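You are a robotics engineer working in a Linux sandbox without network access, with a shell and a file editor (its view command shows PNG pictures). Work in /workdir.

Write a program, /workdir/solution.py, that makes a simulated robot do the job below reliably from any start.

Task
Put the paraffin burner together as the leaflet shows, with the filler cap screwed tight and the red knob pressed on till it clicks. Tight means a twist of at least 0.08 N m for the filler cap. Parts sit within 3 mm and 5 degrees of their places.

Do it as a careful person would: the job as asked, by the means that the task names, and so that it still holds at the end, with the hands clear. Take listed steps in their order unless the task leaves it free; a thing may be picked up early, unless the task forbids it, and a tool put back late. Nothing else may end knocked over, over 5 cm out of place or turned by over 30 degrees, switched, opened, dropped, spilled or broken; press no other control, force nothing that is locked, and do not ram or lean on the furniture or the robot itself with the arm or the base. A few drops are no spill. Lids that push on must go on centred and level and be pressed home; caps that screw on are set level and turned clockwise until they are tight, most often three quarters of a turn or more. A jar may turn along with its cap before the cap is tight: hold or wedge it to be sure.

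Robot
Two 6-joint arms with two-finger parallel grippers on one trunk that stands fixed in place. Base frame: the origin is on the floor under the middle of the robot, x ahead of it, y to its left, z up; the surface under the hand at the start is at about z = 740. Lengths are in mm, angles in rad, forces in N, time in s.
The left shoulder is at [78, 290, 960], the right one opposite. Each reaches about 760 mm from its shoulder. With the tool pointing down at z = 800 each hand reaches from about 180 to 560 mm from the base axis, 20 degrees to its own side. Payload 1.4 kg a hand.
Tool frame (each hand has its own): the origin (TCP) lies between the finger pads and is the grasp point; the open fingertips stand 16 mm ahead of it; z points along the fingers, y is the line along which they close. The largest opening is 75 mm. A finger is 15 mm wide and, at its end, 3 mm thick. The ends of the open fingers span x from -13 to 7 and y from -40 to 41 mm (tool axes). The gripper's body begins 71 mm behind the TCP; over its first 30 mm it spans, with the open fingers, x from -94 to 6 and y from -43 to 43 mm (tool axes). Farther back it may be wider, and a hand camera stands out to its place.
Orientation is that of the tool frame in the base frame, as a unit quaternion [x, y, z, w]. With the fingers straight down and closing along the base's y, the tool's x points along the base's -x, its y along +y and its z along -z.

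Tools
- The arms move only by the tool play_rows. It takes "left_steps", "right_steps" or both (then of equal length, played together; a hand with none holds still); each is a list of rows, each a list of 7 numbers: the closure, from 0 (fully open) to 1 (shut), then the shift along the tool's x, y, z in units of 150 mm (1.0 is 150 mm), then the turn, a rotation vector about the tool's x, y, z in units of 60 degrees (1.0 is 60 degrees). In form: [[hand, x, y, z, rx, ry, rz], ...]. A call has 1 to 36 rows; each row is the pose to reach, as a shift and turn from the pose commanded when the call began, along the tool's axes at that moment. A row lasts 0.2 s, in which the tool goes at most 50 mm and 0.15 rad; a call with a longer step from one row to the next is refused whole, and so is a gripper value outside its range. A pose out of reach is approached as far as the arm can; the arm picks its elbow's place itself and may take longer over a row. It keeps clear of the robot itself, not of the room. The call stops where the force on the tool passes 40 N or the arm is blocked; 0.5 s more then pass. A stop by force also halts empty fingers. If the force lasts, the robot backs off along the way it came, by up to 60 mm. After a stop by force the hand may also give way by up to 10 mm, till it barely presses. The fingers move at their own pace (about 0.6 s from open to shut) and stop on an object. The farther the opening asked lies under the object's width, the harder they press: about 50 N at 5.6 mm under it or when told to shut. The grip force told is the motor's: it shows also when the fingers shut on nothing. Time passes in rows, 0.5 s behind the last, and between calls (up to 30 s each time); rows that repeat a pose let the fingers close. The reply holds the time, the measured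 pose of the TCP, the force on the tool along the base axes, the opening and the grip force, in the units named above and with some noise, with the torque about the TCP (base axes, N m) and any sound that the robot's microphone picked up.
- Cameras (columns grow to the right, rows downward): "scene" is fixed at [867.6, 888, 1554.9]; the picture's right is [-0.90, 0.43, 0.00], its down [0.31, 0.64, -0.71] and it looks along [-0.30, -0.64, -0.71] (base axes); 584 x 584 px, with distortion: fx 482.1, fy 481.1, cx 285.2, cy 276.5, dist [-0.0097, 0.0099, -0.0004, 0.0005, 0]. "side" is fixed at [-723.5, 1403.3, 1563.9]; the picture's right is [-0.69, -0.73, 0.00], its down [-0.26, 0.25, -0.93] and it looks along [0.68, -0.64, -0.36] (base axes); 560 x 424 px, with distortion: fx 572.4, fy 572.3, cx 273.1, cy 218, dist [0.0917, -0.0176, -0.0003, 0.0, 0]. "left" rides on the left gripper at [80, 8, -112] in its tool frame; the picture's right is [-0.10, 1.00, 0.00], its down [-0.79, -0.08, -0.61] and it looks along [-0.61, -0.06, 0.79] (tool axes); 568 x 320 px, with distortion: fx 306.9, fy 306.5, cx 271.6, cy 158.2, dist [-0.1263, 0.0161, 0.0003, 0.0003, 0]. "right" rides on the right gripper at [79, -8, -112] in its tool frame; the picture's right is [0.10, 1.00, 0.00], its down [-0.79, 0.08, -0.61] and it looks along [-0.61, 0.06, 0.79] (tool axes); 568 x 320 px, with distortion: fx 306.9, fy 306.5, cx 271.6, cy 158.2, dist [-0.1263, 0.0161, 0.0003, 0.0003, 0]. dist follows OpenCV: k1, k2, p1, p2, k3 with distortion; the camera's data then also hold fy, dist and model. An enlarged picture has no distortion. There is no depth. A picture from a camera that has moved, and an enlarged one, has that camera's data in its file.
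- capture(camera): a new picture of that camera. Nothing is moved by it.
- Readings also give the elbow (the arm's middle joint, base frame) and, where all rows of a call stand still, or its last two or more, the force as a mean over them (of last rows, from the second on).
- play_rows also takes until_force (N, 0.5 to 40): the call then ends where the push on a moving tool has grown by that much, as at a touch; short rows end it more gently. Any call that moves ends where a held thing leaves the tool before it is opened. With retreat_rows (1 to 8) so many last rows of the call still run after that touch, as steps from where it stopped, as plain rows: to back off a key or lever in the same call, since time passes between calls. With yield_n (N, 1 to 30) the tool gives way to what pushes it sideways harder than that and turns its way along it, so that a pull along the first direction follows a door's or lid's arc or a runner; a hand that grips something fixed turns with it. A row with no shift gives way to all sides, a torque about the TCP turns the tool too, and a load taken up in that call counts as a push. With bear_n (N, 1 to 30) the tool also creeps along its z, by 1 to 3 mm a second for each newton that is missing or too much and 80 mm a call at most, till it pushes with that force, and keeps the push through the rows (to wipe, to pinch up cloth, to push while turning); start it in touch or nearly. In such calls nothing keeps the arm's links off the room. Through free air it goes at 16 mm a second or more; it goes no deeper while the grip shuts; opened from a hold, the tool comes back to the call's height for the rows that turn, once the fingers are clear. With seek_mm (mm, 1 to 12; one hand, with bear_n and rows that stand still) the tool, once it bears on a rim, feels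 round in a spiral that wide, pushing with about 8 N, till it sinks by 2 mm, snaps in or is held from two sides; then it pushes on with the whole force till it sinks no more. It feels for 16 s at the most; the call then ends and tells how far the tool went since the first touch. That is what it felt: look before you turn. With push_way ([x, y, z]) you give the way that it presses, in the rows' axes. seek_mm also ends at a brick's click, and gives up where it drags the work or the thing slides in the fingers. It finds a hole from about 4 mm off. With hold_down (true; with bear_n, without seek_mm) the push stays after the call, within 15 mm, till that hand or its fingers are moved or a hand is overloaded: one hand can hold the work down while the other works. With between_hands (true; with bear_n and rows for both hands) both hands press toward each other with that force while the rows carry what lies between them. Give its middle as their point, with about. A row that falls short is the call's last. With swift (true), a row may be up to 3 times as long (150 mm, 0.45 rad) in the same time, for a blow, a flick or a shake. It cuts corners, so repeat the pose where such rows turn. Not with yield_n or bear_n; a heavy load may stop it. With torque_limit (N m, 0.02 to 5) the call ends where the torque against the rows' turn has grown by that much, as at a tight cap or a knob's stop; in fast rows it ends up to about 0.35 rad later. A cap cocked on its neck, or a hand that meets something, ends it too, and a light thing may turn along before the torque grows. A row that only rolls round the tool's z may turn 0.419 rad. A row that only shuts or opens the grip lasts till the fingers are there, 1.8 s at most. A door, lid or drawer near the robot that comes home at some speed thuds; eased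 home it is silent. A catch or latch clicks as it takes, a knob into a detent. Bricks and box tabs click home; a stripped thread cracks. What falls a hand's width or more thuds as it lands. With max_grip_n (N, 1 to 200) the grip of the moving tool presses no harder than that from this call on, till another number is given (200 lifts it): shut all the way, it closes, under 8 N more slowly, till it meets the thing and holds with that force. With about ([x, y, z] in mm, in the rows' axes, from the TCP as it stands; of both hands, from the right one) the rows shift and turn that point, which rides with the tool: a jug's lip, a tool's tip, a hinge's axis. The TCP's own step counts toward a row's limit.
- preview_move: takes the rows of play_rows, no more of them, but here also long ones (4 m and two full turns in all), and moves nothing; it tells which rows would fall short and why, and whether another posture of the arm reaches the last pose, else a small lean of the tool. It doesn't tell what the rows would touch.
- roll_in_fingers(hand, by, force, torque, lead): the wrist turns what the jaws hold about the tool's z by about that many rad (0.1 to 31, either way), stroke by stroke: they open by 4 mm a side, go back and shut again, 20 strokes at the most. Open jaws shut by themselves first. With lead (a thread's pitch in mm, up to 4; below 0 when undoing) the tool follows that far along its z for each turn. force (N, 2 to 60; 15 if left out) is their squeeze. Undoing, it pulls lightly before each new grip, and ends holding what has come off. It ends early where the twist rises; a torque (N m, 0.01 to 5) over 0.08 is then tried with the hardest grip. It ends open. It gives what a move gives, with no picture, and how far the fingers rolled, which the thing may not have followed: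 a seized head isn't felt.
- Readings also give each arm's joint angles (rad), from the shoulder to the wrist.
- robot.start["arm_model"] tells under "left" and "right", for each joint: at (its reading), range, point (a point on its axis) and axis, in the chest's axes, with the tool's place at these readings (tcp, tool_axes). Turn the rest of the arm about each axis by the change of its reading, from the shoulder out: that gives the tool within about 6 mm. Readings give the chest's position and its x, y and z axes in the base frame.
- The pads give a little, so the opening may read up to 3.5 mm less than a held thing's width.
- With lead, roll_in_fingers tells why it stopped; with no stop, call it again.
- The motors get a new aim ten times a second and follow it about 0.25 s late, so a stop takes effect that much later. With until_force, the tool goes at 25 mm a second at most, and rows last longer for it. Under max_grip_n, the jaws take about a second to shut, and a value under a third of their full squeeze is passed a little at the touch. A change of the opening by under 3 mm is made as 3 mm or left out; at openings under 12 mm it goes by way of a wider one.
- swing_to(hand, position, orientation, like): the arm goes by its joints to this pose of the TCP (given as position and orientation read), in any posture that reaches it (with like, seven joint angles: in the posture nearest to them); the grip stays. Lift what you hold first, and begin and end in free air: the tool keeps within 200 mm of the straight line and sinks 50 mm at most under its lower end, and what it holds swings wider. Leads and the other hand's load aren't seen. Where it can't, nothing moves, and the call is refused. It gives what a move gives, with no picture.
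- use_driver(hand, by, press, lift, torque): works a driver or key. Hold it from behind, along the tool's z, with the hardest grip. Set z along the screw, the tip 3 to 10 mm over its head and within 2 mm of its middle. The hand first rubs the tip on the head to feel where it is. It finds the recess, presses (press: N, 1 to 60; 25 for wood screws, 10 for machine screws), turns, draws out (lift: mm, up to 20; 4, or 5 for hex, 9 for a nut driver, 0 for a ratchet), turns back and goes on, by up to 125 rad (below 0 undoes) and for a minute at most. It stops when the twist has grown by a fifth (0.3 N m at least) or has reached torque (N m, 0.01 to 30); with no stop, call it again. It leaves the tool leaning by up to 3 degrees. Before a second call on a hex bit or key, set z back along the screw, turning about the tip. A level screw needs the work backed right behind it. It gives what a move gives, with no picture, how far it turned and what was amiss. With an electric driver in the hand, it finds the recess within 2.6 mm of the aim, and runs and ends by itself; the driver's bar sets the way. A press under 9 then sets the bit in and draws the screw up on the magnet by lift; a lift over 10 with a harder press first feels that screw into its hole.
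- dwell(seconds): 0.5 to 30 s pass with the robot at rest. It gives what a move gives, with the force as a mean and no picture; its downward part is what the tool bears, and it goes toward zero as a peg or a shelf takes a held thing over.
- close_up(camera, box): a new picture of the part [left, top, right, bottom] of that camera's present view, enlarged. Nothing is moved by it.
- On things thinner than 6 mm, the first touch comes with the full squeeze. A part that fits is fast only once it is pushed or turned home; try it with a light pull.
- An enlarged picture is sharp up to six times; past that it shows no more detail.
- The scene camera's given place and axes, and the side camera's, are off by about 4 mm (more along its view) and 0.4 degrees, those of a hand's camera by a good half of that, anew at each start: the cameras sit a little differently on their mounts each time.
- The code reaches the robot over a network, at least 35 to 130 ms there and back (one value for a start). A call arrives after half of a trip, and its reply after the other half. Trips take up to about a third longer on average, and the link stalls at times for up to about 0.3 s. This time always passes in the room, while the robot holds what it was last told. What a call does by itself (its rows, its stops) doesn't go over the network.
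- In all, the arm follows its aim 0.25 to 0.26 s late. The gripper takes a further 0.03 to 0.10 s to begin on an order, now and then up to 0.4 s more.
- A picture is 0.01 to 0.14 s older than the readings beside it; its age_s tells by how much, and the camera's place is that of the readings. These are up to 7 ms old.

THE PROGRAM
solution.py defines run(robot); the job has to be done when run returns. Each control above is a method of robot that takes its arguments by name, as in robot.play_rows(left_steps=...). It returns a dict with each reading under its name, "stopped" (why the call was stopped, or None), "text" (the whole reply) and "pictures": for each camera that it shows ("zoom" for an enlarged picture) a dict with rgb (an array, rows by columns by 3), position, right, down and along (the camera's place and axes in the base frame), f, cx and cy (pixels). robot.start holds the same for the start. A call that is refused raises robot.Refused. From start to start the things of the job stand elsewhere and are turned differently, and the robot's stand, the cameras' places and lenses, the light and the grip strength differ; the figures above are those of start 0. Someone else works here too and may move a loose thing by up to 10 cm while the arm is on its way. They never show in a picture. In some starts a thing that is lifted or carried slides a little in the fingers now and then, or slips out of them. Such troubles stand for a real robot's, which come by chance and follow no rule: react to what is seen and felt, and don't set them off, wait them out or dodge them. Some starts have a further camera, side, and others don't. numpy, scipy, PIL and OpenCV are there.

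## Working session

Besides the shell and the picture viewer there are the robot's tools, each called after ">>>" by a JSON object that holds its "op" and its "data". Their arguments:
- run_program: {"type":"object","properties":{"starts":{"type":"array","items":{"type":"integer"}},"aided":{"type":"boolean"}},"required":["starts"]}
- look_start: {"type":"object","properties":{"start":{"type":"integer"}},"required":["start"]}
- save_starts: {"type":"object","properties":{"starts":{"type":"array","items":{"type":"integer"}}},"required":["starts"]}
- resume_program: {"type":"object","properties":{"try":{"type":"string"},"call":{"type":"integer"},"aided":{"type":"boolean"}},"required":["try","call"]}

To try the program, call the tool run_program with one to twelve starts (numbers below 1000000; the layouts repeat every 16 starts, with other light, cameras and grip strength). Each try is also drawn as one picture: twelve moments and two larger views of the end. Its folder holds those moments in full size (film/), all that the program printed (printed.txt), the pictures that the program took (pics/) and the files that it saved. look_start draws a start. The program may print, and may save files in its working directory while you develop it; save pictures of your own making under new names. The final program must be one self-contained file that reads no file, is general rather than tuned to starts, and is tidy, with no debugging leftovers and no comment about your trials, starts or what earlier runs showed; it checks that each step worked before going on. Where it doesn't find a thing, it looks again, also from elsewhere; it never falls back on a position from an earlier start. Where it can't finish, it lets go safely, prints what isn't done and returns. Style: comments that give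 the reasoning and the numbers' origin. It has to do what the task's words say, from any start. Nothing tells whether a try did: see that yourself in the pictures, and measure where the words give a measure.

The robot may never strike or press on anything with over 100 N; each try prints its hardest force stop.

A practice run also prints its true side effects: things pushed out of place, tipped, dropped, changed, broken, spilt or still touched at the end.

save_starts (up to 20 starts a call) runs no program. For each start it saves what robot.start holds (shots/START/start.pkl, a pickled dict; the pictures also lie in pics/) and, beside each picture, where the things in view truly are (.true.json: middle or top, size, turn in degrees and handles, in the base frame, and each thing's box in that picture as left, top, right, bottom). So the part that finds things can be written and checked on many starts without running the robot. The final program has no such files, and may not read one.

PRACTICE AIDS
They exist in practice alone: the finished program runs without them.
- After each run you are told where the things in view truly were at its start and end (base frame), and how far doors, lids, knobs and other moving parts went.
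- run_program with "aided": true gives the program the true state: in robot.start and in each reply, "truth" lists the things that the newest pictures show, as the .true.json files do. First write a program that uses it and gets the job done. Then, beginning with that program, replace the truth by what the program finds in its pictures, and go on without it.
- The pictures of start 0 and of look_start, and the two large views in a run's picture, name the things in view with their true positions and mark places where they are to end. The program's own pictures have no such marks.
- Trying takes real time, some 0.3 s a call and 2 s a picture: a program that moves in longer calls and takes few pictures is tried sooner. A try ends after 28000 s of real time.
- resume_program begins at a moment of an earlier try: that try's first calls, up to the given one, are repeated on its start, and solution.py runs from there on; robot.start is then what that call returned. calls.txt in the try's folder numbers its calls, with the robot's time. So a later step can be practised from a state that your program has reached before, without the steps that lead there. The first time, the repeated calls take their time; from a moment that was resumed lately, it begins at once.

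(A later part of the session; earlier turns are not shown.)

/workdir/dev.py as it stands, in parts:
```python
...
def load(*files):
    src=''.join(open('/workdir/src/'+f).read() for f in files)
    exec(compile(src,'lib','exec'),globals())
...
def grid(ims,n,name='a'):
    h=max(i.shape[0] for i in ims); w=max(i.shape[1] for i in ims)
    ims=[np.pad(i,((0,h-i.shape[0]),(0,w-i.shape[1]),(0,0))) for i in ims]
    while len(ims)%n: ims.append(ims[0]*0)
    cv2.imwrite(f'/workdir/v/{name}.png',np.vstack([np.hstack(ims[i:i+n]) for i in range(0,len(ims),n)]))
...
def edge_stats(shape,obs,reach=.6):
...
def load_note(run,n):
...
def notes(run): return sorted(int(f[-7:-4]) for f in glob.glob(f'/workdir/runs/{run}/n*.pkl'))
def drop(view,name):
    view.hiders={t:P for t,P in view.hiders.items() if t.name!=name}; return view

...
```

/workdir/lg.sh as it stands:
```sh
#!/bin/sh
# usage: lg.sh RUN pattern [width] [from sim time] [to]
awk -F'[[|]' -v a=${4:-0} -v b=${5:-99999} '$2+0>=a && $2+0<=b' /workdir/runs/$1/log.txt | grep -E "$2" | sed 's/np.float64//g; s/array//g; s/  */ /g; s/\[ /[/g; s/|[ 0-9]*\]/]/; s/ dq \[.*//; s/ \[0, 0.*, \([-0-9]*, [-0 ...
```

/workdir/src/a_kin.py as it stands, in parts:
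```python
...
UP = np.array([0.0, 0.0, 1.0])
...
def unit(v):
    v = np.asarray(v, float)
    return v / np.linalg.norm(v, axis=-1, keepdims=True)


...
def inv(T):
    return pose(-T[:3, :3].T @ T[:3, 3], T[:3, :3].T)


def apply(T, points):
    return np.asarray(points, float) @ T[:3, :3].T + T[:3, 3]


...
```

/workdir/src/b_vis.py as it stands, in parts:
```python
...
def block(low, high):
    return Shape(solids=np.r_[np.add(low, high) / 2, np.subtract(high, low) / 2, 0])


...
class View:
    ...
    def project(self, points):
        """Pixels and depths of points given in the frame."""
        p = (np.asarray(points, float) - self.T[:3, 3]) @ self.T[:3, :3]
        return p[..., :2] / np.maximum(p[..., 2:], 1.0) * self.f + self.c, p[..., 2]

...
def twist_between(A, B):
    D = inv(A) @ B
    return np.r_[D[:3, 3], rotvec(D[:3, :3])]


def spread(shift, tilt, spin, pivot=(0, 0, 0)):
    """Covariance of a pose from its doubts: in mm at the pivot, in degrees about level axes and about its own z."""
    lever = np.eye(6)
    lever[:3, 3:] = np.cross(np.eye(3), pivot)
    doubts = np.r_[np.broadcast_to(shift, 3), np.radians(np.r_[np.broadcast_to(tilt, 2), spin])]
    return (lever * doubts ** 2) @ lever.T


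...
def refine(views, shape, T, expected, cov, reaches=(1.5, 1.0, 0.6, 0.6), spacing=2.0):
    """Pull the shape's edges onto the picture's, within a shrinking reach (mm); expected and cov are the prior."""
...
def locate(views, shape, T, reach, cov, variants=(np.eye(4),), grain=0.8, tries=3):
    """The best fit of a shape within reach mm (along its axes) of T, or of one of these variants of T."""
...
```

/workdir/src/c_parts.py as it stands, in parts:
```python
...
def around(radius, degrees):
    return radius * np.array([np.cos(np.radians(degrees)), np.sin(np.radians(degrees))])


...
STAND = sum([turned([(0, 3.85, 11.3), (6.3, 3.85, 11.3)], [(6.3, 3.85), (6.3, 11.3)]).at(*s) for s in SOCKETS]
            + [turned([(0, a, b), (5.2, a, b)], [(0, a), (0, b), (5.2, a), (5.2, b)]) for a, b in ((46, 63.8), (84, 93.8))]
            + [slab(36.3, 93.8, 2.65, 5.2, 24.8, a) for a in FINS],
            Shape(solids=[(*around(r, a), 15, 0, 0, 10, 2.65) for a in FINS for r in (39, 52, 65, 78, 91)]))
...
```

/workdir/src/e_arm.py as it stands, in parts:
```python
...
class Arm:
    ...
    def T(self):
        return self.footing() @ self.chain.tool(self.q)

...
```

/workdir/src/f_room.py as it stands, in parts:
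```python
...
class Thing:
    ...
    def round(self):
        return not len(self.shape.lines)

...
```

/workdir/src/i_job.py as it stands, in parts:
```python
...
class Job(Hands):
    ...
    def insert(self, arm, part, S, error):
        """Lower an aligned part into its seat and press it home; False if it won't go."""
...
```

```bash
cd /workdir && cat dev.py; cat exp/fake.py
```

```text
import pickle, glob, json, time, sys
def load(*files):
    src=''.join(open('/workdir/src/'+f).read() for f in files)
    exec(compile(src,'lib','exec'),globals())
load('a_kin.py','b_vis.py','c_parts.py','d_cal.py')
np.set_printoptions(precision=2,suppress=True,linewidth=200)
def draw(view,items,scale=1,gamma=.7,crop=None):
    im=(255*(view.rgb[:,:,::-1]/255.)**gamma).astype(np.uint8)
    im=cv2.resize(im,None,fx=scale,fy=scale,interpolation=cv2.INTER_CUBIC)
    al=[]
    for it in items:
        shape,T=it[:2]; col=it[2] if len(it)>2 else (255,0,255)
        uv=view.edges(shape,T,2.0)[1]; al.append(uv)
        for u,v in (uv+.5)*scale-.5: cv2.circle(im,(int(round(u*4)),int(round(v*4))),3,col,-1,cv2.LINE_AA,2)
    if crop and len(np.vstack(al)):
        a=np.vstack(al)*scale; c=(a.min(0)+a.max(0))/2; h=(a.max(0)-a.min(0)).max()*.56
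        s=crop/2/h
        im=cv2.warpAffine(im,np.array([[s,0,crop/2-c[0]*s],[0,s,crop/2-c[1]*s]]),(crop,crop),flags=cv2.INTER_AREA)
    return im
def grid(ims,n,name='a'):
    h=max(i.shape[0] for i in ims); w=max(i.shape[1] for i in ims)
    ims=[np.pad(i,((0,h-i.shape[0]),(0,w-i.shape[1]),(0,0))) for i in ims]
    while len(ims)%n: ims.append(ims[0]*0)
    cv2.imwrite(f'/workdir/v/{name}.png',np.vstack([np.hstack(ims[i:i+n]) for i in range(0,len(ims),n)]))
def pics(run): return [l for l in pickle.load(open(f'/workdir/runs/{run}/log.pkl','rb')) if l['kind']=='pic']
def tpose(t): return pose([t["centre"][0],t["centre"][1],t["foot_top_z"][0]],yawed(np.radians(t["yaw"]+(30 if "tank" in t["name"] or "stand" in t["name"] else 0))))
def locate0(view,shape,T,reach=30,cov=None,scales=(-.06,0,.06),spins=(0,),grain=1.2,top=4,**kw):
    cov=spread(20,5,5) if cov is None else cov
    eye=view.T[:3,3]; C=[]
    for s in scales:
      for sp in spins:
        T1=T@pose(R=yawed(sp)); T1[:3,3]+=s*(T[:3,3]-eye)
        for sc,a,b,mid in slide(view,shape,T1,reach,grain,2):
            T2=T1.copy(); T2[:3,3]+=(b-a)*np.linalg.norm(mid-eye)
            R=rot(np.cross(a,b)); T3=pose(eye+R@(T1[:3,3]-eye),R@T1[:3,:3])
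            C.append((sc,T3))
    C.sort(key=lambda c:-c[0])
    F=[refine([view],shape,c[1],T,cov,reaches=(4,2.5,1.5,1,.6,.4,.4),**kw) for c in C[:top]]
    return max(F,key=lambda f:f.support)
def bundle(make,par,free,obs,reach=.5,iters=6,verbose=True,prior=None):
    """obs: list of [view,T]; fits the free parameters and all poses"""
    for it in range(iters):
        shape=make(par); n=len(free)
        Hs=np.zeros((n,n)); gs=np.zeros(n); sup=[]
        for o in obs:
            view,T=o[:2]; cov=o[2] if len(o)>2 else spread(20,5,5)
            f=refine([view],shape,T,o[3] if len(o)>3 else T,cov,reaches=(reach,)); o[1]=T=f.T; sup.append(f.support)
            eye=apply(inv(T),view.T[:3,3])
            pts,uv,normal,edge=edges_id(view,shape,T,1.5)
            depth=view.project(apply(T,pts))[1]; px=max(reach*view.f[0]/np.median(depth),2.)
            off,w=find_edges(view,uv,normal,px); w=w/(1+(off/(.4*px))**2)**2/px**2
            nn=normal*view.f/depth[:,None]
            pull=np.c_[nn,-(nn*(uv-view.c)/view.f).sum(1)]@view.T[:3,:3].T@T[:3,:3]
            J=np.c_[pull,np.cross(pts,pull)]
            A=np.zeros((len(pts),n)); nc=len(shape.circles); nl=len(shape.lines)
            for k,name in enumerate(free):
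                s2=make({**par,name:par[name]+1e-3})
                dc=(s2.circles-shape.circles)/1e-3; dw=(s2.walls-shape.walls)/1e-3; dl=(s2.lines-shape.lines)/1e-3
                d=np.zeros_like(pts); m=edge<nc; e=edge[m]
                d[m]=dc[e,:3]+dc[e,3:]*np.c_[unit(pts[m,:2]-shape.circles[e,:2]),np.zeros(m.sum())]
                m=(edge>=nc)&(edge<nc+nl); e=edge[m]-nc; d[m]=(dl[e,:3]+dl[e,3:])/2
                m=edge>=nc+nl; e=(edge[m]-nc-nl)//2
                d[m,:2]=dw[e,:2]+dw[e,2:3]*unit(pts[m,:2]-shape.walls[e,:2])
                A[:,k]=(d*pull).sum(1)
            Hp=J.T@(J*w[:,None])+np.linalg.inv(cov); B=A.T@(J*w[:,None]); K=B@np.linalg.inv(Hp)
            Hs+=A.T@(A*w[:,None])-K@B.T; gs+=A.T@(w*off)-K@(J.T@(w*off)+(np.linalg.inv(cov)@twist_between(T,o[3]) if len(o)>3 else 0))
        d=np.linalg.solve(Hs+np.eye(n)*.5,gs)
        for k,name in enumerate(free): par[name]+=d[k]
    if verbose: print('support',np.mean(sup).round(3),{k:round(float(par[k]),2) for k in free})
    return par
def edge_stats(shape,obs,reach=.6):
    S={}
    for o in obs:
        view,T=o[:2]
        pts,uv,normal,edge=edges_id(view,shape,T,1.5)
        depth=view.project(apply(T,pts))[1]; k=view.f[0]/np.median(depth); px=max(reach*k,2.)
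        off,w=find_edges(view,uv,normal,px)
        for e in np.unique(edge): S.setdefault(e,[]).append(np.c_[off[edge==e]/k,w[edge==e]])
    nc=len(shape.circles); nl=len(shape.lines)
    for e in sorted(S):
        a=np.vstack(S[e]); d=shape.circles[e] if e<nc else shape.lines[e-nc] if e<nc+nl else shape.walls[(e-nc-nl)//2]
        if e>=nc+nl and (e-nc-nl)%2: continue
        print(e,d,len(a),'w %.2f  mean %.2f rms %.2f'%(a[:,1].mean(),np.average(a[:,0],weights=a[:,1]+1e-9),np.sqrt(np.average(a[:,0]**2,weights=a[:,1]+1e-9))))
class _T: pass
def mkshape(d): return Shape(**d)
def load_note(run,n):
    r=pickle.load(open(f'/workdir/runs/{run}/n{n:03d}.pkl','rb')); V=[]
    for d in r['views']:
        v=View.__new__(View); v.T=d['T']; v.f=d['f']; v.c=d['c']; v.rgb=cv2.imdecode(d['rgb'],1); v.free=cv2.imdecode(d['free'],0)
        v.size=np.array(v.rgb.shape[1::-1]); v.cache={}; v.hiders={}
        for name,s,P in d['hiders']:
            t=_T(); t.name=name; t.shape=mkshape(s); v.hiders[t]=P
        V.append(v)
    return r['tag'],V,[(mkshape(s),T) for s,T in r['items']],r['rest']
def notes(run): return sorted(int(f[-7:-4]) for f in glob.glob(f'/workdir/runs/{run}/n*.pkl'))
def drop(view,name):
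    view.hiders={t:P for t,P in view.hiders.items() if t.name!=name}; return view

def edges_id(view,shape,T,sp):
    pts,uv,normal=view.edges(shape,T,sp); eye=apply(inv(T),view.T[:3,3])
    allp=[];ids=[];k=0
    for key in ('circles','lines','walls'):
        for row in getattr(shape,key):
            p=Shape(**{key:row}).samples(eye,sp)[0]
            if key=='walls':
                h=len(p)//2; ids+= [k]*h+[k+1]*h; k+=2
            else: ids+=[k]*len(p); k+=1
            allp.append(p)
    from scipy.spatial import cKDTree
    edge=np.array(ids)[cKDTree(np.vstack(allp)).query(pts)[1]] if len(pts) else np.zeros(0,int)
    return pts,uv,normal,edge
# kinematic dry run on the saved layouts: no vision, no contact
import sys, pickle, time, glob
src=''.join(open(f).read() for f in sorted(glob.glob('/workdir/src/*.py')))
exec(compile(src,'lib','exec'),globals())
np.set_printoptions(precision=1,suppress=True,linewidth=200)
DBG={}; OUT=[]; VERB=len(sys.argv)>2
def say(*a):
    if VERB and not a[0].startswith((' ','grasp','width')): print(*[round(float(x),1) if isinstance(x,float) else x for x in a],flush=True)
    if a[0]=='TROUBLE' and sum('!' in o for o in OUT[-6:])>2 and 'no hand' in str(a[2]): raise SystemExit
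    if a[0]=='plan': OUT.append('\n  %-11s %4.1f %s%3.0f %s'%(a[1],a[2],a[3][0],a[4],'' if a[5]=='direct' else '(direct %.0f)'%a[-1]))
    if a[0]=='set down at': OUT.append(' ->%s'%a[1].round())
    if a[0]=='screw': OUT.append(' screw %s%.0f/%d'%(a[1][0],a[2],a[3]))
    if a[0]=='TROUBLE': OUT.append(' !%s'%a[2])
def note(*a): pass
NAMES = {'knob': 'wick knob', 'filler cap': 'filler cap', 'wick': 'burner wick', 'collar': 'burner collar', 'narrow tube': 'narrow flame tube', 'wide tube': 'wide flame tube', 'jacket': 'burner jacket', 'spreader': 'flame spreader', 'leg': 'burner leg', 'pot stand': 'pot stand', 'tank': 'paraffin burner tank', 'leg holder': 'leg holder'}
def tpose(t): return pose([t["centre"][0], t["centre"][1], t["foot_top_z"][0]], yawed(np.radians(t["yaw"] + (30 if "tank" in t["name"] or "stand" in t["name"] else 0))))
class Robot:
    Refused=type('R',(Exception,),{})
    def __init__(s,n):
        s.start=pickle.load(open(f'/workdir/shots/{n}/start.pkl','rb')); s.r=dict(s.start); s.ch={'left':Chain(1),'right':Chain(-1)}; s.t=0
        s.q={k:np.delete(s.start[k+'_joint angles'],2) for k in s.ch}; s.grab={'left':0,'right':0}
    def out(s,k):
        s.r[k+'_joint angles']=np.insert(s.q[k],2,0); s.r[k+'_position']=s.ch[k].tool(s.q[k])[:3,3]; s.r['text']='snap'; s.r[k+'_moment']=[0,0,0.3 if s.t>1e9 else 0]; return dict(s.r)
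    def play_rows(s,**kw):
        k='left' if 'left_steps' in kw else 'right'; row=np.array(kw[k+'_steps'][-1]); s.t+=.2*len(kw[k+'_steps'])+.6
        s.q[k]=s.ch[k].joints(moved(s.ch[k].tool(s.q[k]),row[1:]*np.repeat([150,np.pi/3],3)))
        s.r[k+'_width']=max(75*(1-row[0]),s.grab[k] if row[0]==1 else 0); return s.out(k)
    def swing_to(s,hand,**kw): return s.out(hand)
rng=np.random.default_rng(1)
class Fake(Job):
    def look(s,*a,**k): return None
    def calibrate(s): s.tank.T=s.true['paraffin burner tank']; s.tank.missing=False; s.room.claim(s.tank.outline(s.tank.T)); [s.park(a) for a in s.arms]
    def sight_tank(s,arm): return True
    def search(s):
        if s.leaflet.T is not None: raise SystemExit
        for t in [s.holder]+s.parts:
            if t.missing: s.found(t,s.true[NAMES[t.name]])
        c=s.tank.T[:3,3]; h=heading_of(c)-0.22
        for r in range(800,1000,10):
            s.leaflet.T=pose([*(around(r,np.degrees(h))),740],yawed(h-np.pi/2))
            if all(LEAFLET.distance(apply(inv(s.leaflet.T),t.outline(t.T))).min()>35 for t in [s.tank,s.holder]+s.parts if t.T is not None): break
    def measure(s,arm,thing,T,reach,turn=0): s.robot.grab[arm.name]=thing.width; return pose(np.r_[rng.normal(0,.7,2),0])@T
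    def review(s,*a): pass
    def travel(s,arm,goal,opening=None,polite=True):
        ok=Job.travel(s,arm,goal,opening,polite)
        if not ok and VERB:
            names=['fence','floor','trunk']+[t.name for t in s.room.things if t.T is not None]+['own','other']
            body=arm.body() if opening is None else np.vstack([arm.body(),arm.body(opening)])
            print('NOWAY',arm.name,'margin %.2f'%arm.margin(goal),goal[:3,3],'other at',s.room.other(arm).T[:3,3])
            for tag,q in (('from',arm.q),('to',arm.joints(goal))):
                g=s.room.gaps(arm,[q],body)[:,0]; print('   ',tag,[(n,round(x)) for n,x in zip(names,g) if x<45])
        return ok
    def face(s,arm,point,*a):
        ok=Job.face(s,arm,point,*a)
        if not ok: OUT.append(' NOFACE'); VERB and print('NOFACE',arm.name,point,a[:3])
        elif VERB and a[2] in (230,400): print('   face',arm.name,'swing %.1f pitch %.1f d %.0f'%(wrap(facing(arm.T)-arm.bearing(point)),pitch_of(arm.T),np.linalg.norm(arm.camera(arm.readings)[:3,3]-point)),'wanted %.1f'%a[0],'angle to other %.0f'%np.degrees(wrap(facing(arm.T)-facing(s.room.other(arm).T))))
        return ok
    def sight_load(s,*a): pass
    def sight(s,*a): return np.eye(4)
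    def anchored(s,*a): return None
    def inspect(s,part): part.T=None; return None
    def take(s,arm,part,hold):
        Job.take(s,arm,part,hold); g=apply(arm.hold,part.grip); arm.hold=pose(g+rng.normal(0,1.5,3)*[1,0,1])@pose(R=rot([0,rng.normal(0,.02),0]))@pose(-g)@arm.hold
L=pickle.load(open('/workdir/layouts.pkl','rb'))
for n in map(int,sys.argv[1].split(',')):
    t0=time.time(); job=Fake(Robot(n)); job.true={t['name']:tpose(t) for t in L[n]}; OUT.clear()
    lg=[np.array(t['centre']) for t in L[n] if 'leg' in t['name'] and 'hold' not in t['name']]
    if 'leg holder' not in job.true and lg: job.true['leg holder']=pose([*np.mean(lg,0)[:2],740],yawed(heading_of(lg[-1]-lg[0])))
    _p=print
    if not VERB: print=lambda *a:None
    try: job.assemble(); job.withdraw()
    except SystemExit: pass
    print=_p
    print('== layout',n,'done' if job.parts[-1].done else 'FAILED','cpu %.0f s, robot %.0f s'%(time.time()-t0,job.robot.t),' |'.join(' '.join(l.split()) for l in ''.join(OUT).split('\n')),flush=True)
```

```bash
cd /workdir && ./lg.sh 019_start99 "sight|  off|   at|settle|TROUBLE" 200 2010 2130
```

```text
[2028] #131 sight leg 0.47 617 [-1.75 -0.37 0.4 ] 0.55 703 [-0.82 -0.89 -0.23] | part 0.73 198 dhold [-0.95 0.12 -0.52 0.04 -0.63 0. ]
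[2028] off [-3.07 0.06 15.25] tilt [0.25 0.11] sd [0.59 0.21 0.42 0.22 0.62 0.01]
[2033] settle [0.21 0.48 1. ] lag [2.48 -2. -6.32 -0.68 0.21 1.24]
[2036] settle [1.15 -0.97 1.45] lag [3.32 -0.5 -1.89 -6.9 7.28 2. ]
[2040] settle [0.59 0.29 0.54] lag [3.2 -2.06 -1.32 -5.05 5.54 1.92]
[2040] #132 sight leg 0.47 574 [-0.62 -1.25 0.21] 0.55 706 [-0.68 -0.68 0.04] | part 0.73 193 dhold [0.19 0.02 1.41 -0.02 -0.16 0. ]
[2040] off [0.99 0.88 7.94] tilt [-0.22 0.15] sd [0.57 0.21 0.46 0.22 0.61 0.01]
[2044] settle [0.08 0.27 -0.3 ] lag [4.34 -3.31 -2.44 -3.56 4.65 -1.43]
[2044] #133 sight leg 0.48 605 [-1.23 -0.59 -0.01] 0.56 701 [-0.73 -0.72 0.09] | part 0.74 193 dhold [0.29 -0.03 0.05 0.02 -0.08 0. ]
[2044] off [0.63 -0.69 5.85] tilt [-0.15 0.1 ] sd [0.56 0.22 0.47 0.23 0.6 0.01]
[2049] settle [0.02 -0.07 -0.26] lag [5.75 -0.09 -6.78 -0.34 8.26 2.55]
[2049] at [-0.05 -0.06 27.74] tilt [-0.11 0.12] push 0 F [0.5 0.3 0. ]
[2050] at [1.52 -0.61 24.87] tilt [-0.51 0.01] push 0 F [-0.1 -1.3 0.4]
[2050] at [1.73 -0.42 24.35] tilt [-0.57 0.01] push 0 F [-0.9 -0.2 3.8]
[2051] at [2.04 -0.39 24.44] tilt [-0.63 0.12] push 0 F [-0.7 -1.5 6.4]
[2055] at [3.79 -0.07 24.47] tilt [-0.97 -0.2 ] push 1 F [-0.2 -0.8 2.5]
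[2060] at [3.86 0.46 24.25] tilt [-1.13 -0.37] push 2 F [-0.7 -1.2 3.7]
[2064] at [3.49 1.19 23.78] tilt [-0.9 -0.3] push 4 F [-0.1 -1.3 3. ]
[2068] at [3.19 1.64 23.58] tilt [-1.01 -0.75] push 7 F [0.4 -0.5 7.5]
[2070] TROUBLE leg the leg won't go into its place
[2078] #135 sight leg 0.49 612 [-1.82 -0.39 0.46] 0.54 723 [-1.78 0.87 0.89] | part 0.74 193 dhold [-0.3 0.04 -0.18 -0.02 0.17 -0. ]
[2078] off [-0.39 -0.82 18.02] tilt [0.35 -0.03] sd [0.58 0.21 0.5 0.21 0.61 0.01]
[2083] settle [-0.41 -0.74 -0.32] lag [4.13 4.32 -9.97 3.24 6.35 6.22]
[2086] settle [0.61 -0.93 -0.93] lag [1.5 -1.81 -5.84 -0.44 5.03 1.34]
[2090] settle [0.05 0.65 0.67] lag [3.98 0.04 -4.01 -0.95 5.73 2.86]
[2090] #136 sight leg 0.48 608 [-2.25 -0.44 0.38] 0.54 709 [-1.75 0.98 0.95] | part 0.73 188 dhold [-0.22 -0.03 2.62 0.01 0. 0. ]
[2090] off [0.76 0.15 9.22] tilt [-0.03 0.01] sd [0.56 0.22 0.43 0.22 0.61 0.01]
[2094] settle [-0.56 -0.24 0.24] lag [2.44 -2.06 -1.42 -5.82 3.44 3.57]
[2097] settle [-0.47 -0.19 -0.54] lag [2.85 2.64 -10.08 2.05 2.71 1.29]
[2101] settle [-0.23 -1.26 -1.25] lag [-0.33 -1.27 -8.15 -1.35 0.48 -0.47]
[2104] settle [0.48 -0.02 -0.09] lag [3.09 -3.54 -2.64 -3.63 6.72 3.9 ]
[2104] at [0.26 -0.4 27.91] tilt [0.12 0.14] push 0 F [0.9 -0.5 0.2]
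[2105] at [1.51 -0.51 27.14] tilt [-0.17 0.13] push 0 F [1.5 2. 3.1]
[2106] at [1.56 -0.59 26.84] tilt [-0.17 0.13] push 0 F [0.3 -0.2 5.9]
[2110] at [3.77 0.02 26.42] tilt [-1.2 0.08] push 1 F [-0.6 -2.4 4. ]
[2114] at [3.49 -0.3 26.48] tilt [-1.06 -0.48] push 2 F [-0.2 -1.7 2.6]
[2118] at [3.11 0.74 25.97] tilt [-0.97 -0.06] push 4 F [-1.2 -3.9 4.8]
[2122] at [2.62 1.42 25.5 ] tilt [-0.83 -0.41] push 7 F [0.1 -1.3 7.8]
[2125] TROUBLE leg the leg won't go into its place
```

```bash
cd /workdir && ls exp; cat > /tmp/st.py <<'EOF'
import sys; sys.path.insert(0,'/workdir')
from dev import *
obs=[];legs=[]
for run in ('019_start97','019_start99','019_start101','019_start105'):
    for n in notes(run):
        r=pickle.load(open(f'/workdir/runs/{run}/n{n:03d}.pkl','rb'))
        if 'pot stand' in r['tag']:
            tag,V,items,rest=load_note(run,n)
            print(run,n,tag,[np.round(x,2) for x in rest if not isinstance(x,str)][-3:], len(V))
            for v in V: obs.append([drop(v,'pot stand'),items[-1][1]])
edge_stats(STAND,obs)
EOF
python3 /tmp/st.py
```

```text
al.py
alb.py
base.py
calfit.py
calfit2.py
calfit3.py
calfit4.py
calfit5.py
calfit6.py
caltest.py
caltest2.py
dbg.py
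e1.py
e10.py
e2.py
e3.py
e4.py
e5.py
e6.py
e7.py
e8.py
e9.py
fake.py
maps.py
old
old_hands.py
019_start97 13 see pot stand [np.float64(0.93), array([4.71, 1.98, 0.76]), np.int64(30)] 1
019_start97 178 see pot stand [np.float64(0.72), array([-4.51,  1.33,  3.45]), np.int64(20)] 1
019_start97 179 see pot stand [np.float64(0.57), array([-0.57,  0.35, -0.17]), np.int64(10)] 1
019_start97 180 see pot stand [np.float64(5.0), array([-0.35, -1.12,  0.4 ]), np.int64(5)] 1
019_start97 182 sight pot stand [np.float64(0.17), np.int64(1847), array([ 5.9 , -0.34, -3.13, -0.08, -0.18,  0.15])] 2
019_start97 184 sight pot stand [np.float64(0.17), np.int64(1833), array([ 3.46, -0.26, -3.4 , -0.03, -0.42, -0.24])] 2
019_start97 186 sight pot stand [np.float64(0.15), np.int64(1811), array([-0.74, -0.45, -4.11,  0.01, -0.05,  0.02])] 2
019_start97 188 sight pot stand [np.float64(0.15), np.int64(1834), array([ 1.91, -0.08, -3.94, -0.03, -0.07,  0.02])] 2
019_start97 189 load pot stand [np.int64(1806), np.float64(0.36), array([ 0.57,  0.03, -2.39,  0.11, -1.95, -0.53])] 2
019_start97 190 see pot stand [np.float64(1.12), array([-0.72, -2.2 , -0.78]), np.int64(20)] 1
019_start97 191 see pot stand [np.float64(0.86), array([-0.33, -1.44,  0.68]), np.int64(10)] 1
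019_start97 192 see pot stand [np.float64(0.72), array([-0.83,  0.44,  0.39]), np.int64(5)] 1
019_start97 194 sight pot stand [np.float64(0.31), np.int64(1855), array([-2.01,  0.75,  0.18, -0.14,  0.39,  0.24])] 2
019_start97 195 sight pot stand [np.float64(0.25), np.int64(1848), array([-0.74,  0.79,  0.24,  0.1 ,  0.4 , -0.42])] 2
019_start97 196 sight pot stand [np.float64(0.34), np.int64(1855), array([ 1.3 , -2.27, -0.7 ,  0.1 , -0.39,  0.29])] 2
019_start97 197 sight pot stand [np.float64(0.26), np.int64(1851), array([-1.42,  2.21,  0.64, -0.21,  0.26, -0.31])] 2
019_start97 198 sight pot stand [np.float64(0.29), np.int64(1797), array([-1.33, -1.59, -1.38,  0.36, -0.39, -0.04])] 2
019_start97 199 sight pot stand [np.float64(0.32), np.int64(1764), array([ 1.09,  0.4 ,  1.92, -0.11, -0.52, -0.22])] 2
019_start97 200 after pot stand [np.int64(2215), array([0.81, 0.54, 0.88]), array([-0.28,  0.11])] 2
019_start99 13 see pot stand [np.float64(0.96), array([-4.23,  6.54,  0.45]), np.int64(30)] 1
019_start99 174 see pot stand [np.float64(1.01), array([ -2.18, -12.07,   1.35]), np.int64(20)] 1
019_start99 175 see pot stand [np.float64(0.68), array([-0.47, -2.23,  0.52]), np.int64(10)] 1
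019_start99 176 see pot stand [np.float64(0.64), array([ 2.11, -1.41,  0.2 ]), np.int64(5)] 1
019_start99 177 see pot stand [np.float64(0.46), array([-1.04,  0.52,  0.14]), np.int64(5)] 1
019_start99 179 sight pot stand [np.float64(0.28), np.int64(1497), array([ 0.97,  0.18, -1.54,  0.12, -0.36, -0.15])] 2
019_start99 180 sight pot stand [np.float64(0.28), np.int64(1576), array([-0.03, -0.02, -0.43, -0.21, -0.45,  0.04])] 2
019_start99 182 sight pot stand [np.float64(0.45), np.int64(599), array([ 0.26, -0.07, -0.16,  0.16, -0.67,  0.03])] 1
019_start99 183 sight pot stand [np.float64(0.27), np.int64(1537), array([ 0.12,  0.02,  0.62,  0.15,  0.09, -0.01])] 2
019_start99 184 after pot stand [np.int64(1741), array([ 0.24,  0.51, -0.31]), array([-0.12, -0.04])] 2
019_start101 13 see pot stand [np.float64(0.89), array([-0.62,  7.6 ,  1.48]), np.int64(30)] 1
019_start101 149 see pot stand [np.float64(1.1), array([ 7.88, -2.52,  1.37]), np.int64(20)] 1
019_start101 150 see pot stand [np.float64(0.32), array([-1.34, -0.89,  0.52]), np.int64(10)] 1
019_start101 151 see pot stand [np.float64(0.43), array([ 0.22, -1.63, -0.02]), np.int64(5)] 1
019_start101 153 sight pot stand [np.float64(0.28), np.int64(1618), array([-0.51,  0.07, -1.02, -0.06,  0.32,  0.07])] 2
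019_start101 154 sight pot stand [np.float64(0.29), np.int64(1615), array([-0.87, -0.81, -0.49, -0.15, -0.03, -0.46])] 2
019_start101 155 sight pot stand [np.float64(0.3), np.int64(1556), array([ 1.11,  0.89,  0.51,  0.03, -0.07,  0.17])] 2
019_start101 156 sight pot stand [np.float64(0.24), np.int64(1554), array([-1.81, -1.34, -1.99,  0.15, -0.23,  0.65])] 2
019_start101 157 sight pot stand [np.float64(0.24), np.int64(1537), array([-0.64, -0.69,  0.3 , -0.1 ,  0.06,  0.35])] 2
019_start101 158 after pot stand [np.int64(2078), array([-1.24,  0.58,  0.91]), array([0.18, 0.23])] 2
019_start105 13 see pot stand [np.float64(0.8), array([1.04, 5.86, 0.84]), np.int64(30)] 1
0 [37.   64.09  6.3   3.85] 719 w 0.75  mean 0.11 rms 0.43
1 [37.   64.09  6.3  11.3 ] 2683 w 0.53  mean -0.04 rms 0.45
2 [-74.     0.     6.3    3.85] 497 w 0.72  mean 0.19 rms 0.41
3 [-74.    0.    6.3  11.3] 1872 w 0.55  mean -0.01 rms 0.43
4 [ 37.   -64.09   6.3    3.85] 758 w 0.75  mean 0.11 rms 0.42
5 [ 37.   -64.09   6.3   11.3 ] 2692 w 0.57  mean -0.04 rms 0.39
6 [ 0.  0.  0. 46.] 2743 w 0.72  mean -0.00 rms 0.38
7 [ 0.   0.   0.  63.8] 2503 w 0.63  mean -0.05 rms 0.39
8 [ 0.   0.   5.2 46. ] 5896 w 0.65  mean 0.03 rms 0.48
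9 [ 0.   0.   5.2 63.8] 5849 w 0.68  mean -0.00 rms 0.47
10 [ 0.  0.  0. 84.] 2617 w 0.69  mean -0.03 rms 0.40
11 [ 0.   0.   0.  93.8] 2669 w 0.69  mean -0.02 rms 0.38
12 [ 0.   0.   5.2 84. ] 5882 w 0.63  mean 0.03 rms 0.49
13 [ 0.   0.   5.2 93.8] 6304 w 0.69  mean -0.02 rms 0.45
14 [36.3  -2.65 24.8  36.3   2.65 24.8 ] 126 w 0.68  mean -0.09 rms 0.50
15 [93.8  -2.65 24.8  36.3  -2.65 24.8 ] 1374 w 0.75  mean 0.02 rms 0.38
16 [93.8   2.65 24.8  93.8  -2.65 24.8 ] 226 w 0.37  mean -0.51 rms 0.73
17 [36.3   2.65 24.8  93.8   2.65 24.8 ] 1335 w 0.77  mean 0.11 rms 0.45
18 [36.3  -2.65 24.8  36.3  -2.65  5.2 ] 447 w 0.80  mean 0.10 rms 0.54
19 [93.8  -2.65 24.8  93.8  -2.65  5.2 ] 815 w 0.56  mean -0.17 rms 0.59
20 [93.8   2.65 24.8  93.8   2.65  5.2 ] 822 w 0.65  mean -0.09 rms 0.53
21 [36.3   2.65 24.8  36.3   2.65  5.2 ] 465 w 0.68  mean -0.13 rms 0.61
22 [-15.86  32.76  24.8  -20.44  30.11  24.8 ] 139 w 0.65  mean -0.14 rms 0.54
23 [-44.61  82.56  24.8  -15.86  32.76  24.8 ] 1729 w 0.83  mean -0.12 rms 0.45
24 [-49.19  79.91  24.8  -44.61  82.56  24.8 ] 194 w 0.44  mean -0.32 rms 0.53
25 [-20.44  30.11  24.8  -49.19  79.91  24.8 ] 1638 w 0.86  mean -0.06 rms 0.46
26 [-15.86  32.76  24.8  -15.86  32.76   5.2 ] 585 w 0.69  mean 0.03 rms 0.56
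27 [-44.61  82.56  24.8  -44.61  82.56   5.2 ] 718 w 0.44  mean -0.13 rms 0.61
28 [-49.19  79.91  24.8  -49.19  79.91   5.2 ] 710 w 0.43  mean 0.18 rms 0.57
29 [-20.44  30.11  24.8  -20.44  30.11   5.2 ] 556 w 0.66  mean -0.07 rms 0.59
30 [-20.44 -30.11  24.8  -15.86 -32.76  24.8 ] 115 w 0.76  mean -0.24 rms 0.50
31 [-49.19 -79.91  24.8  -20.44 -30.11  24.8 ] 1679 w 0.85  mean 0.02 rms 0.40
32 [-44.61 -82.56  24.8  -49.19 -79.91  24.8 ] 211 w 0.43  mean -0.29 rms 0.61
33 [-15.86 -32.76  24.8  -44.61 -82.56  24.8 ] 1781 w 0.80  mean 0.04 rms 0.45
34 [-20.44 -30.11  24.8  -20.44 -30.11   5.2 ] 540 w 0.60  mean 0.02 rms 0.48
35 [-49.19 -79.91  24.8  -49.19 -79.91   5.2 ] 740 w 0.33  mean 0.17 rms 0.65
36 [-44.61 -82.56  24.8  -44.61 -82.56   5.2 ] 742 w 0.51  mean 0.14 rms 0.58
37 [-15.86 -32.76  24.8  -15.86 -32.76   5.2 ] 551 w 0.72  mean -0.19 rms 0.55
38 [37.   64.09 11.3   0.5   5.8 ] 117 w 0.45  mean -0.09 rms 0.43
40 [-74.    0.   11.3   0.5   5.8] 100 w 0.55  mean -0.13 rms 0.33
42 [ 37.   -64.09  11.3    0.5    5.8 ] 110 w 0.51  mean 0.03 rms 0.46
44 [ 0.   0.  63.8  0.5  4.7] 116 w 0.59  mean 0.08 rms 0.33
46 [ 0.   0.  93.8  0.5  4.7] 183 w 0.74  mean 0.04 rms 0.31
```

```bash
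cd /workdir && cat > /tmp/pv.py <<'EOF'
import sys; sys.path.insert(0,'/workdir')
from dev import *
run=sys.argv[1]; pat=sys.argv[2]
def carry(cov,A,B):
    D=inv(B)@A; R=D[:3,:3]; Ad=np.block([[R,np.cross(np.eye(3),D[:3,3])@R],[np.zeros((3,3)),R]])
    return Ad@cov@Ad.T
for n in notes(run):
    r=pickle.load(open(f'/workdir/runs/{run}/n{n:03d}.pkl','rb'))
    if r['tag'].startswith(('sight','after')) and pat in r['tag']:
        tag,V,items,rest=load_note(run,n); name=tag.split(' ',1)[1]
        (ks,K),(shape,T)=items
        out=[]
        for v in V:
            drop(v,name); h=v.hiders; drop(v,'tank'); pivot=apply(inv(K),T[:3,3])
            a=refine([v],ks,K,K,spread(2.5,.3,.5,pivot)); v.hiders=h
            f=locate([v],shape,T,3,spread(3,1,.01 if name!='pot stand' else 1))
            if not f.count or not a.count: continue
            C=carry(a.cov,K,T); d=unit(apply(inv(T),v.T[:3,3]))
            e=twist_between(T,f.T)[:3]; side=unit(np.cross(UP,d)); upv=np.cross(d,side)
            out.append('anc %.2f %4d sd %.2f %.2f| part %.2f %4d side %5.2f up %5.2f dep %5.2f el %2.0f d %3.0f'%(a.support,a.count,np.sqrt(side@C[:3,:3]@side),np.sqrt(upv@C[:3,:3]@upv),f.support,f.count,e@side,e@upv,e@d,np.degrees(np.arcsin(d[2])),np.linalg.norm(v.T[:3,3]-T[:3,3])))
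        print(n,tag[:12].ljust(12),' || '.join(out))
EOF
OMP_NUM_THREADS=1 python3 /tmp/pv.py 019_start97 stand; OMP_NUM_THREADS=1 python3 /tmp/pv.py 019_start101 stand;  OMP_NUM_THREADS=1 python3 /tmp/pv.py 019_start97 after
```

```text
182 sight pot st anc 0.31  844 sd 0.14 0.21| part 0.21  837 side  0.26 up -0.18 dep  1.29 el 21 d 193 || anc 0.42  717 sd 0.15 0.11| part 0.15 1015 side  1.08 up -0.16 dep -1.11 el 13 d 357
184 sight pot st anc 0.32  842 sd 0.14 0.23| part 0.26  794 side  0.05 up  1.80 dep -1.86 el 21 d 195 || anc 0.42  715 sd 0.15 0.11| part 0.19  998 side  2.33 up  0.03 dep -0.53 el 14 d 360
186 sight pot st anc 0.32  847 sd 0.13 0.19| part 0.24  794 side  0.73 up  1.05 dep  0.65 el 21 d 200 || anc 0.42  713 sd 0.14 0.11| part 0.17 1003 side -0.90 up  0.17 dep -0.01 el 14 d 362
188 sight pot st anc 0.32  853 sd 0.13 0.20| part 0.29  793 side -0.18 up  1.56 dep -0.46 el 21 d 197 || anc 0.43  715 sd 0.15 0.11| part 0.18  999 side  1.20 up  0.40 dep -0.73 el 14 d 358
194 sight pot st anc 0.18  869 sd 0.15 0.18| part 0.35  836 side -1.13 up -0.59 dep  1.91 el 14 d 194 || anc 0.28 1018 sd 0.14 0.15| part 0.43 1027 side  0.06 up  0.17 dep  0.44 el 31 d 356
195 sight pot st anc 0.19  769 sd 0.15 0.16| part 0.34  831 side -1.78 up -0.92 dep  2.29 el 14 d 195 || anc 0.28  976 sd 0.17 0.15| part 0.44 1023 side  0.31 up  0.44 dep  2.17 el 31 d 365
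196 sight pot st anc 0.23  745 sd 0.15 0.14| part 0.31  834 side -0.01 up  0.09 dep  0.72 el 14 d 194 || anc 0.28  982 sd 0.17 0.17| part 0.44 1025 side -0.08 up -0.08 dep -0.42 el 30 d 357
197 sight pot st anc 0.19  787 sd 0.15 0.16| part 0.36  832 side -1.75 up -0.92 dep  2.26 el 14 d 195 || anc 0.28  976 sd 0.16 0.15| part 0.45 1022 side  0.41 up  0.53 dep  1.97 el 31 d 365
198 sight pot st anc 0.19  888 sd 0.13 0.16| part 0.29  796 side -0.66 up -0.05 dep  3.29 el 14 d 197 || anc 0.22  965 sd 0.13 0.13| part 0.43 1008 side -0.02 up -0.17 dep  0.74 el 34 d 370
199 sight pot st anc 0.17  882 sd 0.13 0.17| part 0.30  793 side -0.79 up -1.52 dep  2.77 el 13 d 195 || anc 0.25  997 sd 0.13 0.13| part 0.44  998 side  0.02 up  0.05 dep  0.38 el 33 d 370
200 after pot st anc 0.24 1050 sd 0.13 0.14| part 0.45 1125 side -0.28 up -0.06 dep -1.05 el 34 d 370 || anc 0.15  703 sd 0.18 0.15| part 0.38 1088 side  0.13 up -0.48 dep  3.17 el 24 d 230
153 sight pot st anc 0.23 1177 sd 0.17 0.19| part 0.38  729 side -0.04 up  0.41 dep  0.67 el 27 d 201 || anc 0.37  742 sd 0.14 0.13| part 0.32  888 side  0.44 up -0.15 dep  1.01 el 13 d 392
154 sight pot st anc 0.26 1112 sd 0.15 0.16| part 0.38  730 side  0.87 up  0.47 dep  1.62 el 27 d 202 || anc 0.36  740 sd 0.14 0.12| part 0.34  886 side -0.33 up -0.06 dep  0.89 el 15 d 397
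155 sight pot st anc 0.19 1164 sd 0.16 0.20| part 0.35  704 side -0.12 up  0.46 dep  0.45 el 26 d 201 || anc 0.26  745 sd 0.13 0.12| part 0.32  850 side  0.13 up -0.12 dep  0.22 el 17 d 401
156 sight pot st anc 0.18 1153 sd 0.15 0.19| part 0.32  710 side  1.27 up  1.52 dep  2.97 el 27 d 203 || anc 0.22  745 sd 0.11 0.14| part 0.32  839 side -0.05 up -0.07 dep  0.42 el 17 d 402
157 sight pot st anc 0.18 1148 sd 0.15 0.19| part 0.31  695 side  1.59 up  1.35 dep  2.85 el 26 d 204 || anc 0.23  750 sd 0.11 0.13| part 0.33  833 side -0.25 up -0.41 dep  0.38 el 17 d 402
158 after pot st anc 0.20 1109 sd 0.12 0.14| part 0.36  973 side -0.09 up  0.04 dep -0.23 el 36 d 236 || anc 0.26  752 sd 0.12 0.12| part 0.30 1098 side  0.20 up  0.09 dep -1.48 el 17 d 399
32 after knob   anc 0.67  240 sd 0.10 0.10| part 0.64   82 side -0.12 up  0.05 dep  0.62 el 36 d 196 || anc 0.53  348 sd 0.08 0.09| part 0.58  103 side -0.10 up -0.08 dep  0.74 el 27 d 296
45 after filler anc 0.40  191 sd 0.10 0.21| part 0.60  134 side  0.02 up  0.03 dep  1.06 el 67 d 203 || anc 0.44  395 sd 0.13 0.07| part 0.50  131 side  0.31 up  0.03 dep  1.01 el 37 d 347
50 after filler anc 0.35  193 sd 0.11 0.31| part 0.65  134 side  0.36 up -0.02 dep  1.38 el 67 d 203 || anc 0.45  388 sd 0.11 0.07| part 0.47  130 side  0.27 up -0.01 dep  1.00 el 37 d 348
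55 after filler anc 0.27  184 sd 0.18 0.26| part 0.57  134 side  0.15 up -0.16 dep  1.61 el 66 d 203 || anc 0.42  334 sd 0.11 0.09| part 0.55  129 side  0.22 up -0.02 dep  0.70 el 37 d 352
60 after filler anc 0.30  218 sd 0.16 0.18| part 0.54  134 side -0.01 up  0.12 dep  1.59 el 67 d 205 || anc 0.42  389 sd 0.12 0.08| part 0.48  130 side  0.32 up -0.05 dep  1.27 el 37 d 383
65 after filler anc 0.18  185 sd 0.20 0.27| part 0.57  134 side -0.14 up -0.17 dep  1.84 el 66 d 205 || anc 0.46  379 sd 0.12 0.07| part 0.49  132 side  0.13 up -0.01 dep  1.11 el 38 d 351
74 after wick   anc 0.51  480 sd 0.08 0.07| part 0.61  156 side -0.04 up -0.08 dep -0.01 el 39 d 199 || anc 0.47  668 sd 0.06 0.06| part 0.54  144 side  0.01 up -0.12 dep  0.16 el 45 d 425
84 after collar anc 0.47  577 sd 0.06 0.09| part 0.62  278 side  0.17 up -0.07 dep  0.50 el 68 d 206 || anc 0.38  705 sd 0.07 0.06| part 0.47  272 side  0.03 up  0.20 dep  0.23 el 31 d 313
94 after narrow anc 0.41  309 sd 0.18 0.17| part 0.49  147 side  0.06 up -0.51 dep  1.31 el 38 d 205 || anc 0.43  828 sd 0.08 0.06| part 0.63  148 side -0.05 up  0.36 dep -0.98 el 34 d 331
123 after wide t anc 0.40  986 sd 0.06 0.06| part 0.65  199 side  0.23 up  0.71 dep  3.99 el 45 d 432 || anc 0.16  176 sd 0.29 0.57| part 0.61  194 side  0.17 up -0.36 dep  0.93 el 35 d 199
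136 after jacket anc 0.31  904 sd 0.08 0.09| part 0.56  200 side  0.13 up -0.20 dep  1.14 el 44 d 380 || anc 0.42  257 sd 0.25 0.39| part 0.52  154 side  1.83 up  0.31 dep -0.26 el 36 d 195
146 after spread anc 0.39  483 sd 0.06 0.08| part 0.76   86 side -0.00 up -0.03 dep  0.07 el 34 d 333 || anc 0.31  381 sd 0.09 0.09| part 0.54   72 side  0.11 up  0.16 dep  3.17 el 26 d 189
160 after leg    anc 0.24  386 sd 0.25 0.25| part 0.74  150 side -0.30 up -1.58 dep  3.05 el 66 d 285 || anc 0.46  707 sd 0.21 0.19| part 0.50  145 side  0.01 up -0.07 dep  0.21 el 28 d 338
168 after leg    anc 0.42  668 sd 0.18 0.18| part 0.68  145 side  0.01 up  0.11 dep  0.15 el 27 d 340 || anc 0.36  773 sd 0.26 0.17| part 0.59  122 side  0.11 up -0.64 dep  1.42 el 53 d 247
177 after leg    anc 0.37 1226 sd 0.22 0.13| part 0.61  145 side  0.03 up -0.71 dep  1.59 el 27 d 337 || anc 0.31  375 sd 0.44 0.42| part 0.74  114 side  0.01 up -0.08 dep  0.44 el 48 d 239
200 after pot st anc 0.24 1050 sd 0.13 0.14| part 0.45 1125 side -0.28 up -0.06 dep -1.05 el 34 d 370 || anc 0.15  703 sd 0.18 0.15| part 0.38 1088 side  0.13 up -0.48 dep  3.17 el 24 d 230
```

```bash
cd /workdir && ./lg.sh 019_start97 "screw|tank turned|after fill" 130 500 930 | awk 'NR<30'; for s in 99 101 105; do echo == $s;  ./lg.sh 019_start$s "screw|tank turned|  turn " 130 | awk '{a[NR]=$0} END{print a[1]; for(i=NR-9;i<=NR;i++)print a[i]}'; done
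```

```text
[550] screw left 0.0 25
[598] tank turned 0.58 [0.39975523750431713, 98, ([1.11, -4.29, -4.86])]
[602] tank turned 0.6 [0.36067651453142224, 98, ([1.01, -4.32, -5.01])]
[607] tank turned 0.8 [0.31084735904621436, 105, ([0.93, -4.81, -5.73])]
[611] tank turned 0.55 [0.39048428891942594, 98, ([1.1 , -4.38, -4.86])]
[616] tank turned 4.62 [0.3472402219428549, 105, ([1.14, -4.4 , -4.93])]
[629] #45 after filler cap 0.45 265 [-0.14 0.13 4.71] [-0.07 -0.33]
[632] screw left 0.0 25
[679] tank turned 0.48 [0.3655412629417719, 112, ([0.76, -4.57, -5.45])]
[684] tank turned 0.21 [0.36620453789776375, 112, ([0.53, -4.57, -5.69])]
[688] tank turned 0.97 [0.3241742879673175, 118, ([1.1 , -5.03, -6. ])]
[693] tank turned 0.77 [0.35870817522460074, 114, ([1.26, -4.61, -5.01])]
[697] tank turned 2.17 [0.38504783424623423, 116, ([1.39, -4.65, -5.32])]
[711] #50 after filler cap 0.41 264 [0.11 0.44 3.35] [-0.81 -0.35]
[714] screw left 0.0 25
[766] tank turned 0.81 [0.3633733071385288, 102, ([1.96, -4.7 , -4.66])]
[770] tank turned 0.92 [0.3304499681798944, 105, ([1.87, -4.86, -4.92])]
[774] tank turned 0.31 [0.3433456917032496, 96, ([1.33, -4.42, -4.95])]
[779] tank turned 5.51 [0.34175357397495953, 104, ([1.95, -4.51, -4.51])]
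[791] #55 after filler cap 0.41 264 [-0.08 0.51 2.32] [-0.24 -0.54]
[795] screw left 0.0 25
[846] tank turned 2.43 [0.41529185153821413, 109, ([2.5 , -4.21, -3.67])]
[859] #60 after filler cap 0.41 264 [-0.1 0.25 2.32] [0.04 -0.6 ]
[863] screw left 0.0 25
[898] tank turned 0.42 [0.3722762613017923, 122, ([2.49, -4.7 , -4.28])]
[902] tank turned 0.38 [0.3460992214430225, 122, ([2.5 , -4.72, -4.14])]
[907] tank turned 0.7 [0.32660324269752466, 120, ([2.3 , -4.62, -4.23])]
[912] tank turned 2.41 [0.3939817709384255, 121, ([2.66, -4.61, -4.05])]
[925] #65 after filler cap 0.4 265 [0.22 1.18 0.58] [-0.68 -0.46]
== 99
[880] screw left 0.0 25
[1042] turn 68 [2.32 -3.27 -3.56] M [0.13, 0.13, 0.05] F [2.2 0.7 2.5]
[1043] turn 69 [1.45 -3.78 -3.6 ] M [0.44, -0.14, 0.06] F [4. -1.4 0. ]
[1043] tank turned -0.07 [0.5734313203457142, 480, ([1.67, -4.03, 0.69])]
[1045] turn 70 [1.68 -3.73 -3.65] M [-0.07, 0.8, 0.1] F [6.8 1.4 3.3]
[1046] turn 71 [1.04 -3.97 -3.83] M [0.05, 0.17, 0.13] F [3. -0.2 3.4]
[1046] tank turned 0.1 [0.5815006672925546, 451, ([1.66, -4.03, 0.59])]
[1049] turn 72 [0.7 -3.99 -3.93] M [0.29, -0.05, 0.21] F [1.1 -1.9 3.1]
[1049] tank turned 0.29 [0.5672119882686283, 438, ([1.6 , -4.04, 0.57])]
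[1067] turn 73 [-2.78 -0.83 -1.51] M [0.09, -0.1, 0.34] F [-1.6 -0.9 2. ]
[1067] tank turned 0.85 [0.5625676248505339, 485, ([2.15, -2.97, 0.46])]
== 101
[551] screw left 28.0 9
[770] tank turned -0.25 [0.594302267402505, 722, ([-1.86, 1.81, -0.37])]
[773] turn 70 [-0.15 0.23 -0.62] M [-0.08, -0.13, 0.04] F [-6.8 0.6 3.8]
[774] turn 71 [0.2 1.32 -0.53] M [-0.04, -0.16, 0.14] F [-3.6 -0.3 2. ]
[774] tank turned -0.26 [0.5910181943822543, 681, ([-1.82, 1.78, -0.32])]
[776] turn 72 [0.51 1.38 0.37] M [0.0, 0.05, 0.19] F [4.4 -0.5 4.9]
[776] tank turned -0.26 [0.5856778154328358, 683, ([-1.83, 1.72, -0.3 ])]
[788] turn 73 [0.64 -0.25 0.38] M [-0.01, 0.06, 0.24] F [0.6 -1.2 7.8]
[788] tank turned -0.21 [0.44985656756331904, 679, ([-1.7 , 1.72, -0.34])]
[790] turn 74 [1.19 0.8 -0.04] M [0.01, 0.05, 0.43] F [2.3 -1.7 5.8]
[790] tank turned -0.21 [0.5297784702576486, 686, ([-1.7 , 1.74, -0.35])]
== 105
[638] screw left 10.0 23
[833] turn 69 [-0.87 -0.14 -2.18] M [-0.01, -0.06, 0.07] F [-3.4 0.7 4.3]
[833] tank turned -0.33 [0.4309950038347679, 648, ([-1.49, -0.13, -0.35])]
[835] turn 70 [-0.23 0.3 -1.75] M [0.01, 0.02, 0.07] F [2.6 0.3 4.4]
[836] turn 71 [-0.35 0.25 -1.87] M [0.07, 0.11, 0.04] F [4.6 -0.8 5.2]
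[837] turn 72 [-0.41 -0.04 -1.97] M [0.04, -0.01, 0.11] F [1.4 0.9 5.2]
[837] tank turned -0.32 [0.44478921776822183, 653, ([-1.76, -0.51, -0.18])]
[840] turn 73 [-0.21 0.93 -1.9 ] M [0.02, -0.01, 0.4] F [3.6 -0.8 4.1]
[840] tank turned -0.31 [0.43267177318549177, 656, ([-1.41, -0.06, -0.46])]
[842] turn 74 [0.54 1.22 -2.77] M [0.0, -0.01, 0.3] F [-0.2 0.1 1.2]
[842] tank turned 0.04 [0.4263549752761869, 632, ([-1.67, -0.41, -0.19])]
```

```bash
cd /workdir && cat > /tmp/lg.py <<'EOF'
import sys; sys.path.insert(0,'/workdir')
from dev import *
ims=[]
for run,n in (('019_start99',132),('019_start101',125),('019_start97',165)):
    tag,V,items,rest=load_note(run,n); print(tag)
    T=items[-1][1]
    for v in V:
        uv,d=v.project(T[:3,3]); k=v.f[0]/d; s=300/(30*k)
        im=(255*(v.rgb[:,:,::-1]/255.)**.7).astype(np.uint8)
        M=np.array([[s,0,150-uv[0]*s],[0,s,150-uv[1]*s]])
        im=cv2.warpAffine(im,M,(300,300),flags=cv2.INTER_CUBIC)
        for u in v.project(apply(T,[[*around(6.4,a),0] for a in range(0,360,30)]))[0]: cv2.circle(im,tuple(np.round(M@[*u,1]).astype(int)),1,(255,0,255),-1)
        ims.append(im[::-1,::-1])
grid(ims,6)
EOF
python3 /tmp/lg.py
```

```text
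sight leg
see leg
sight leg
```

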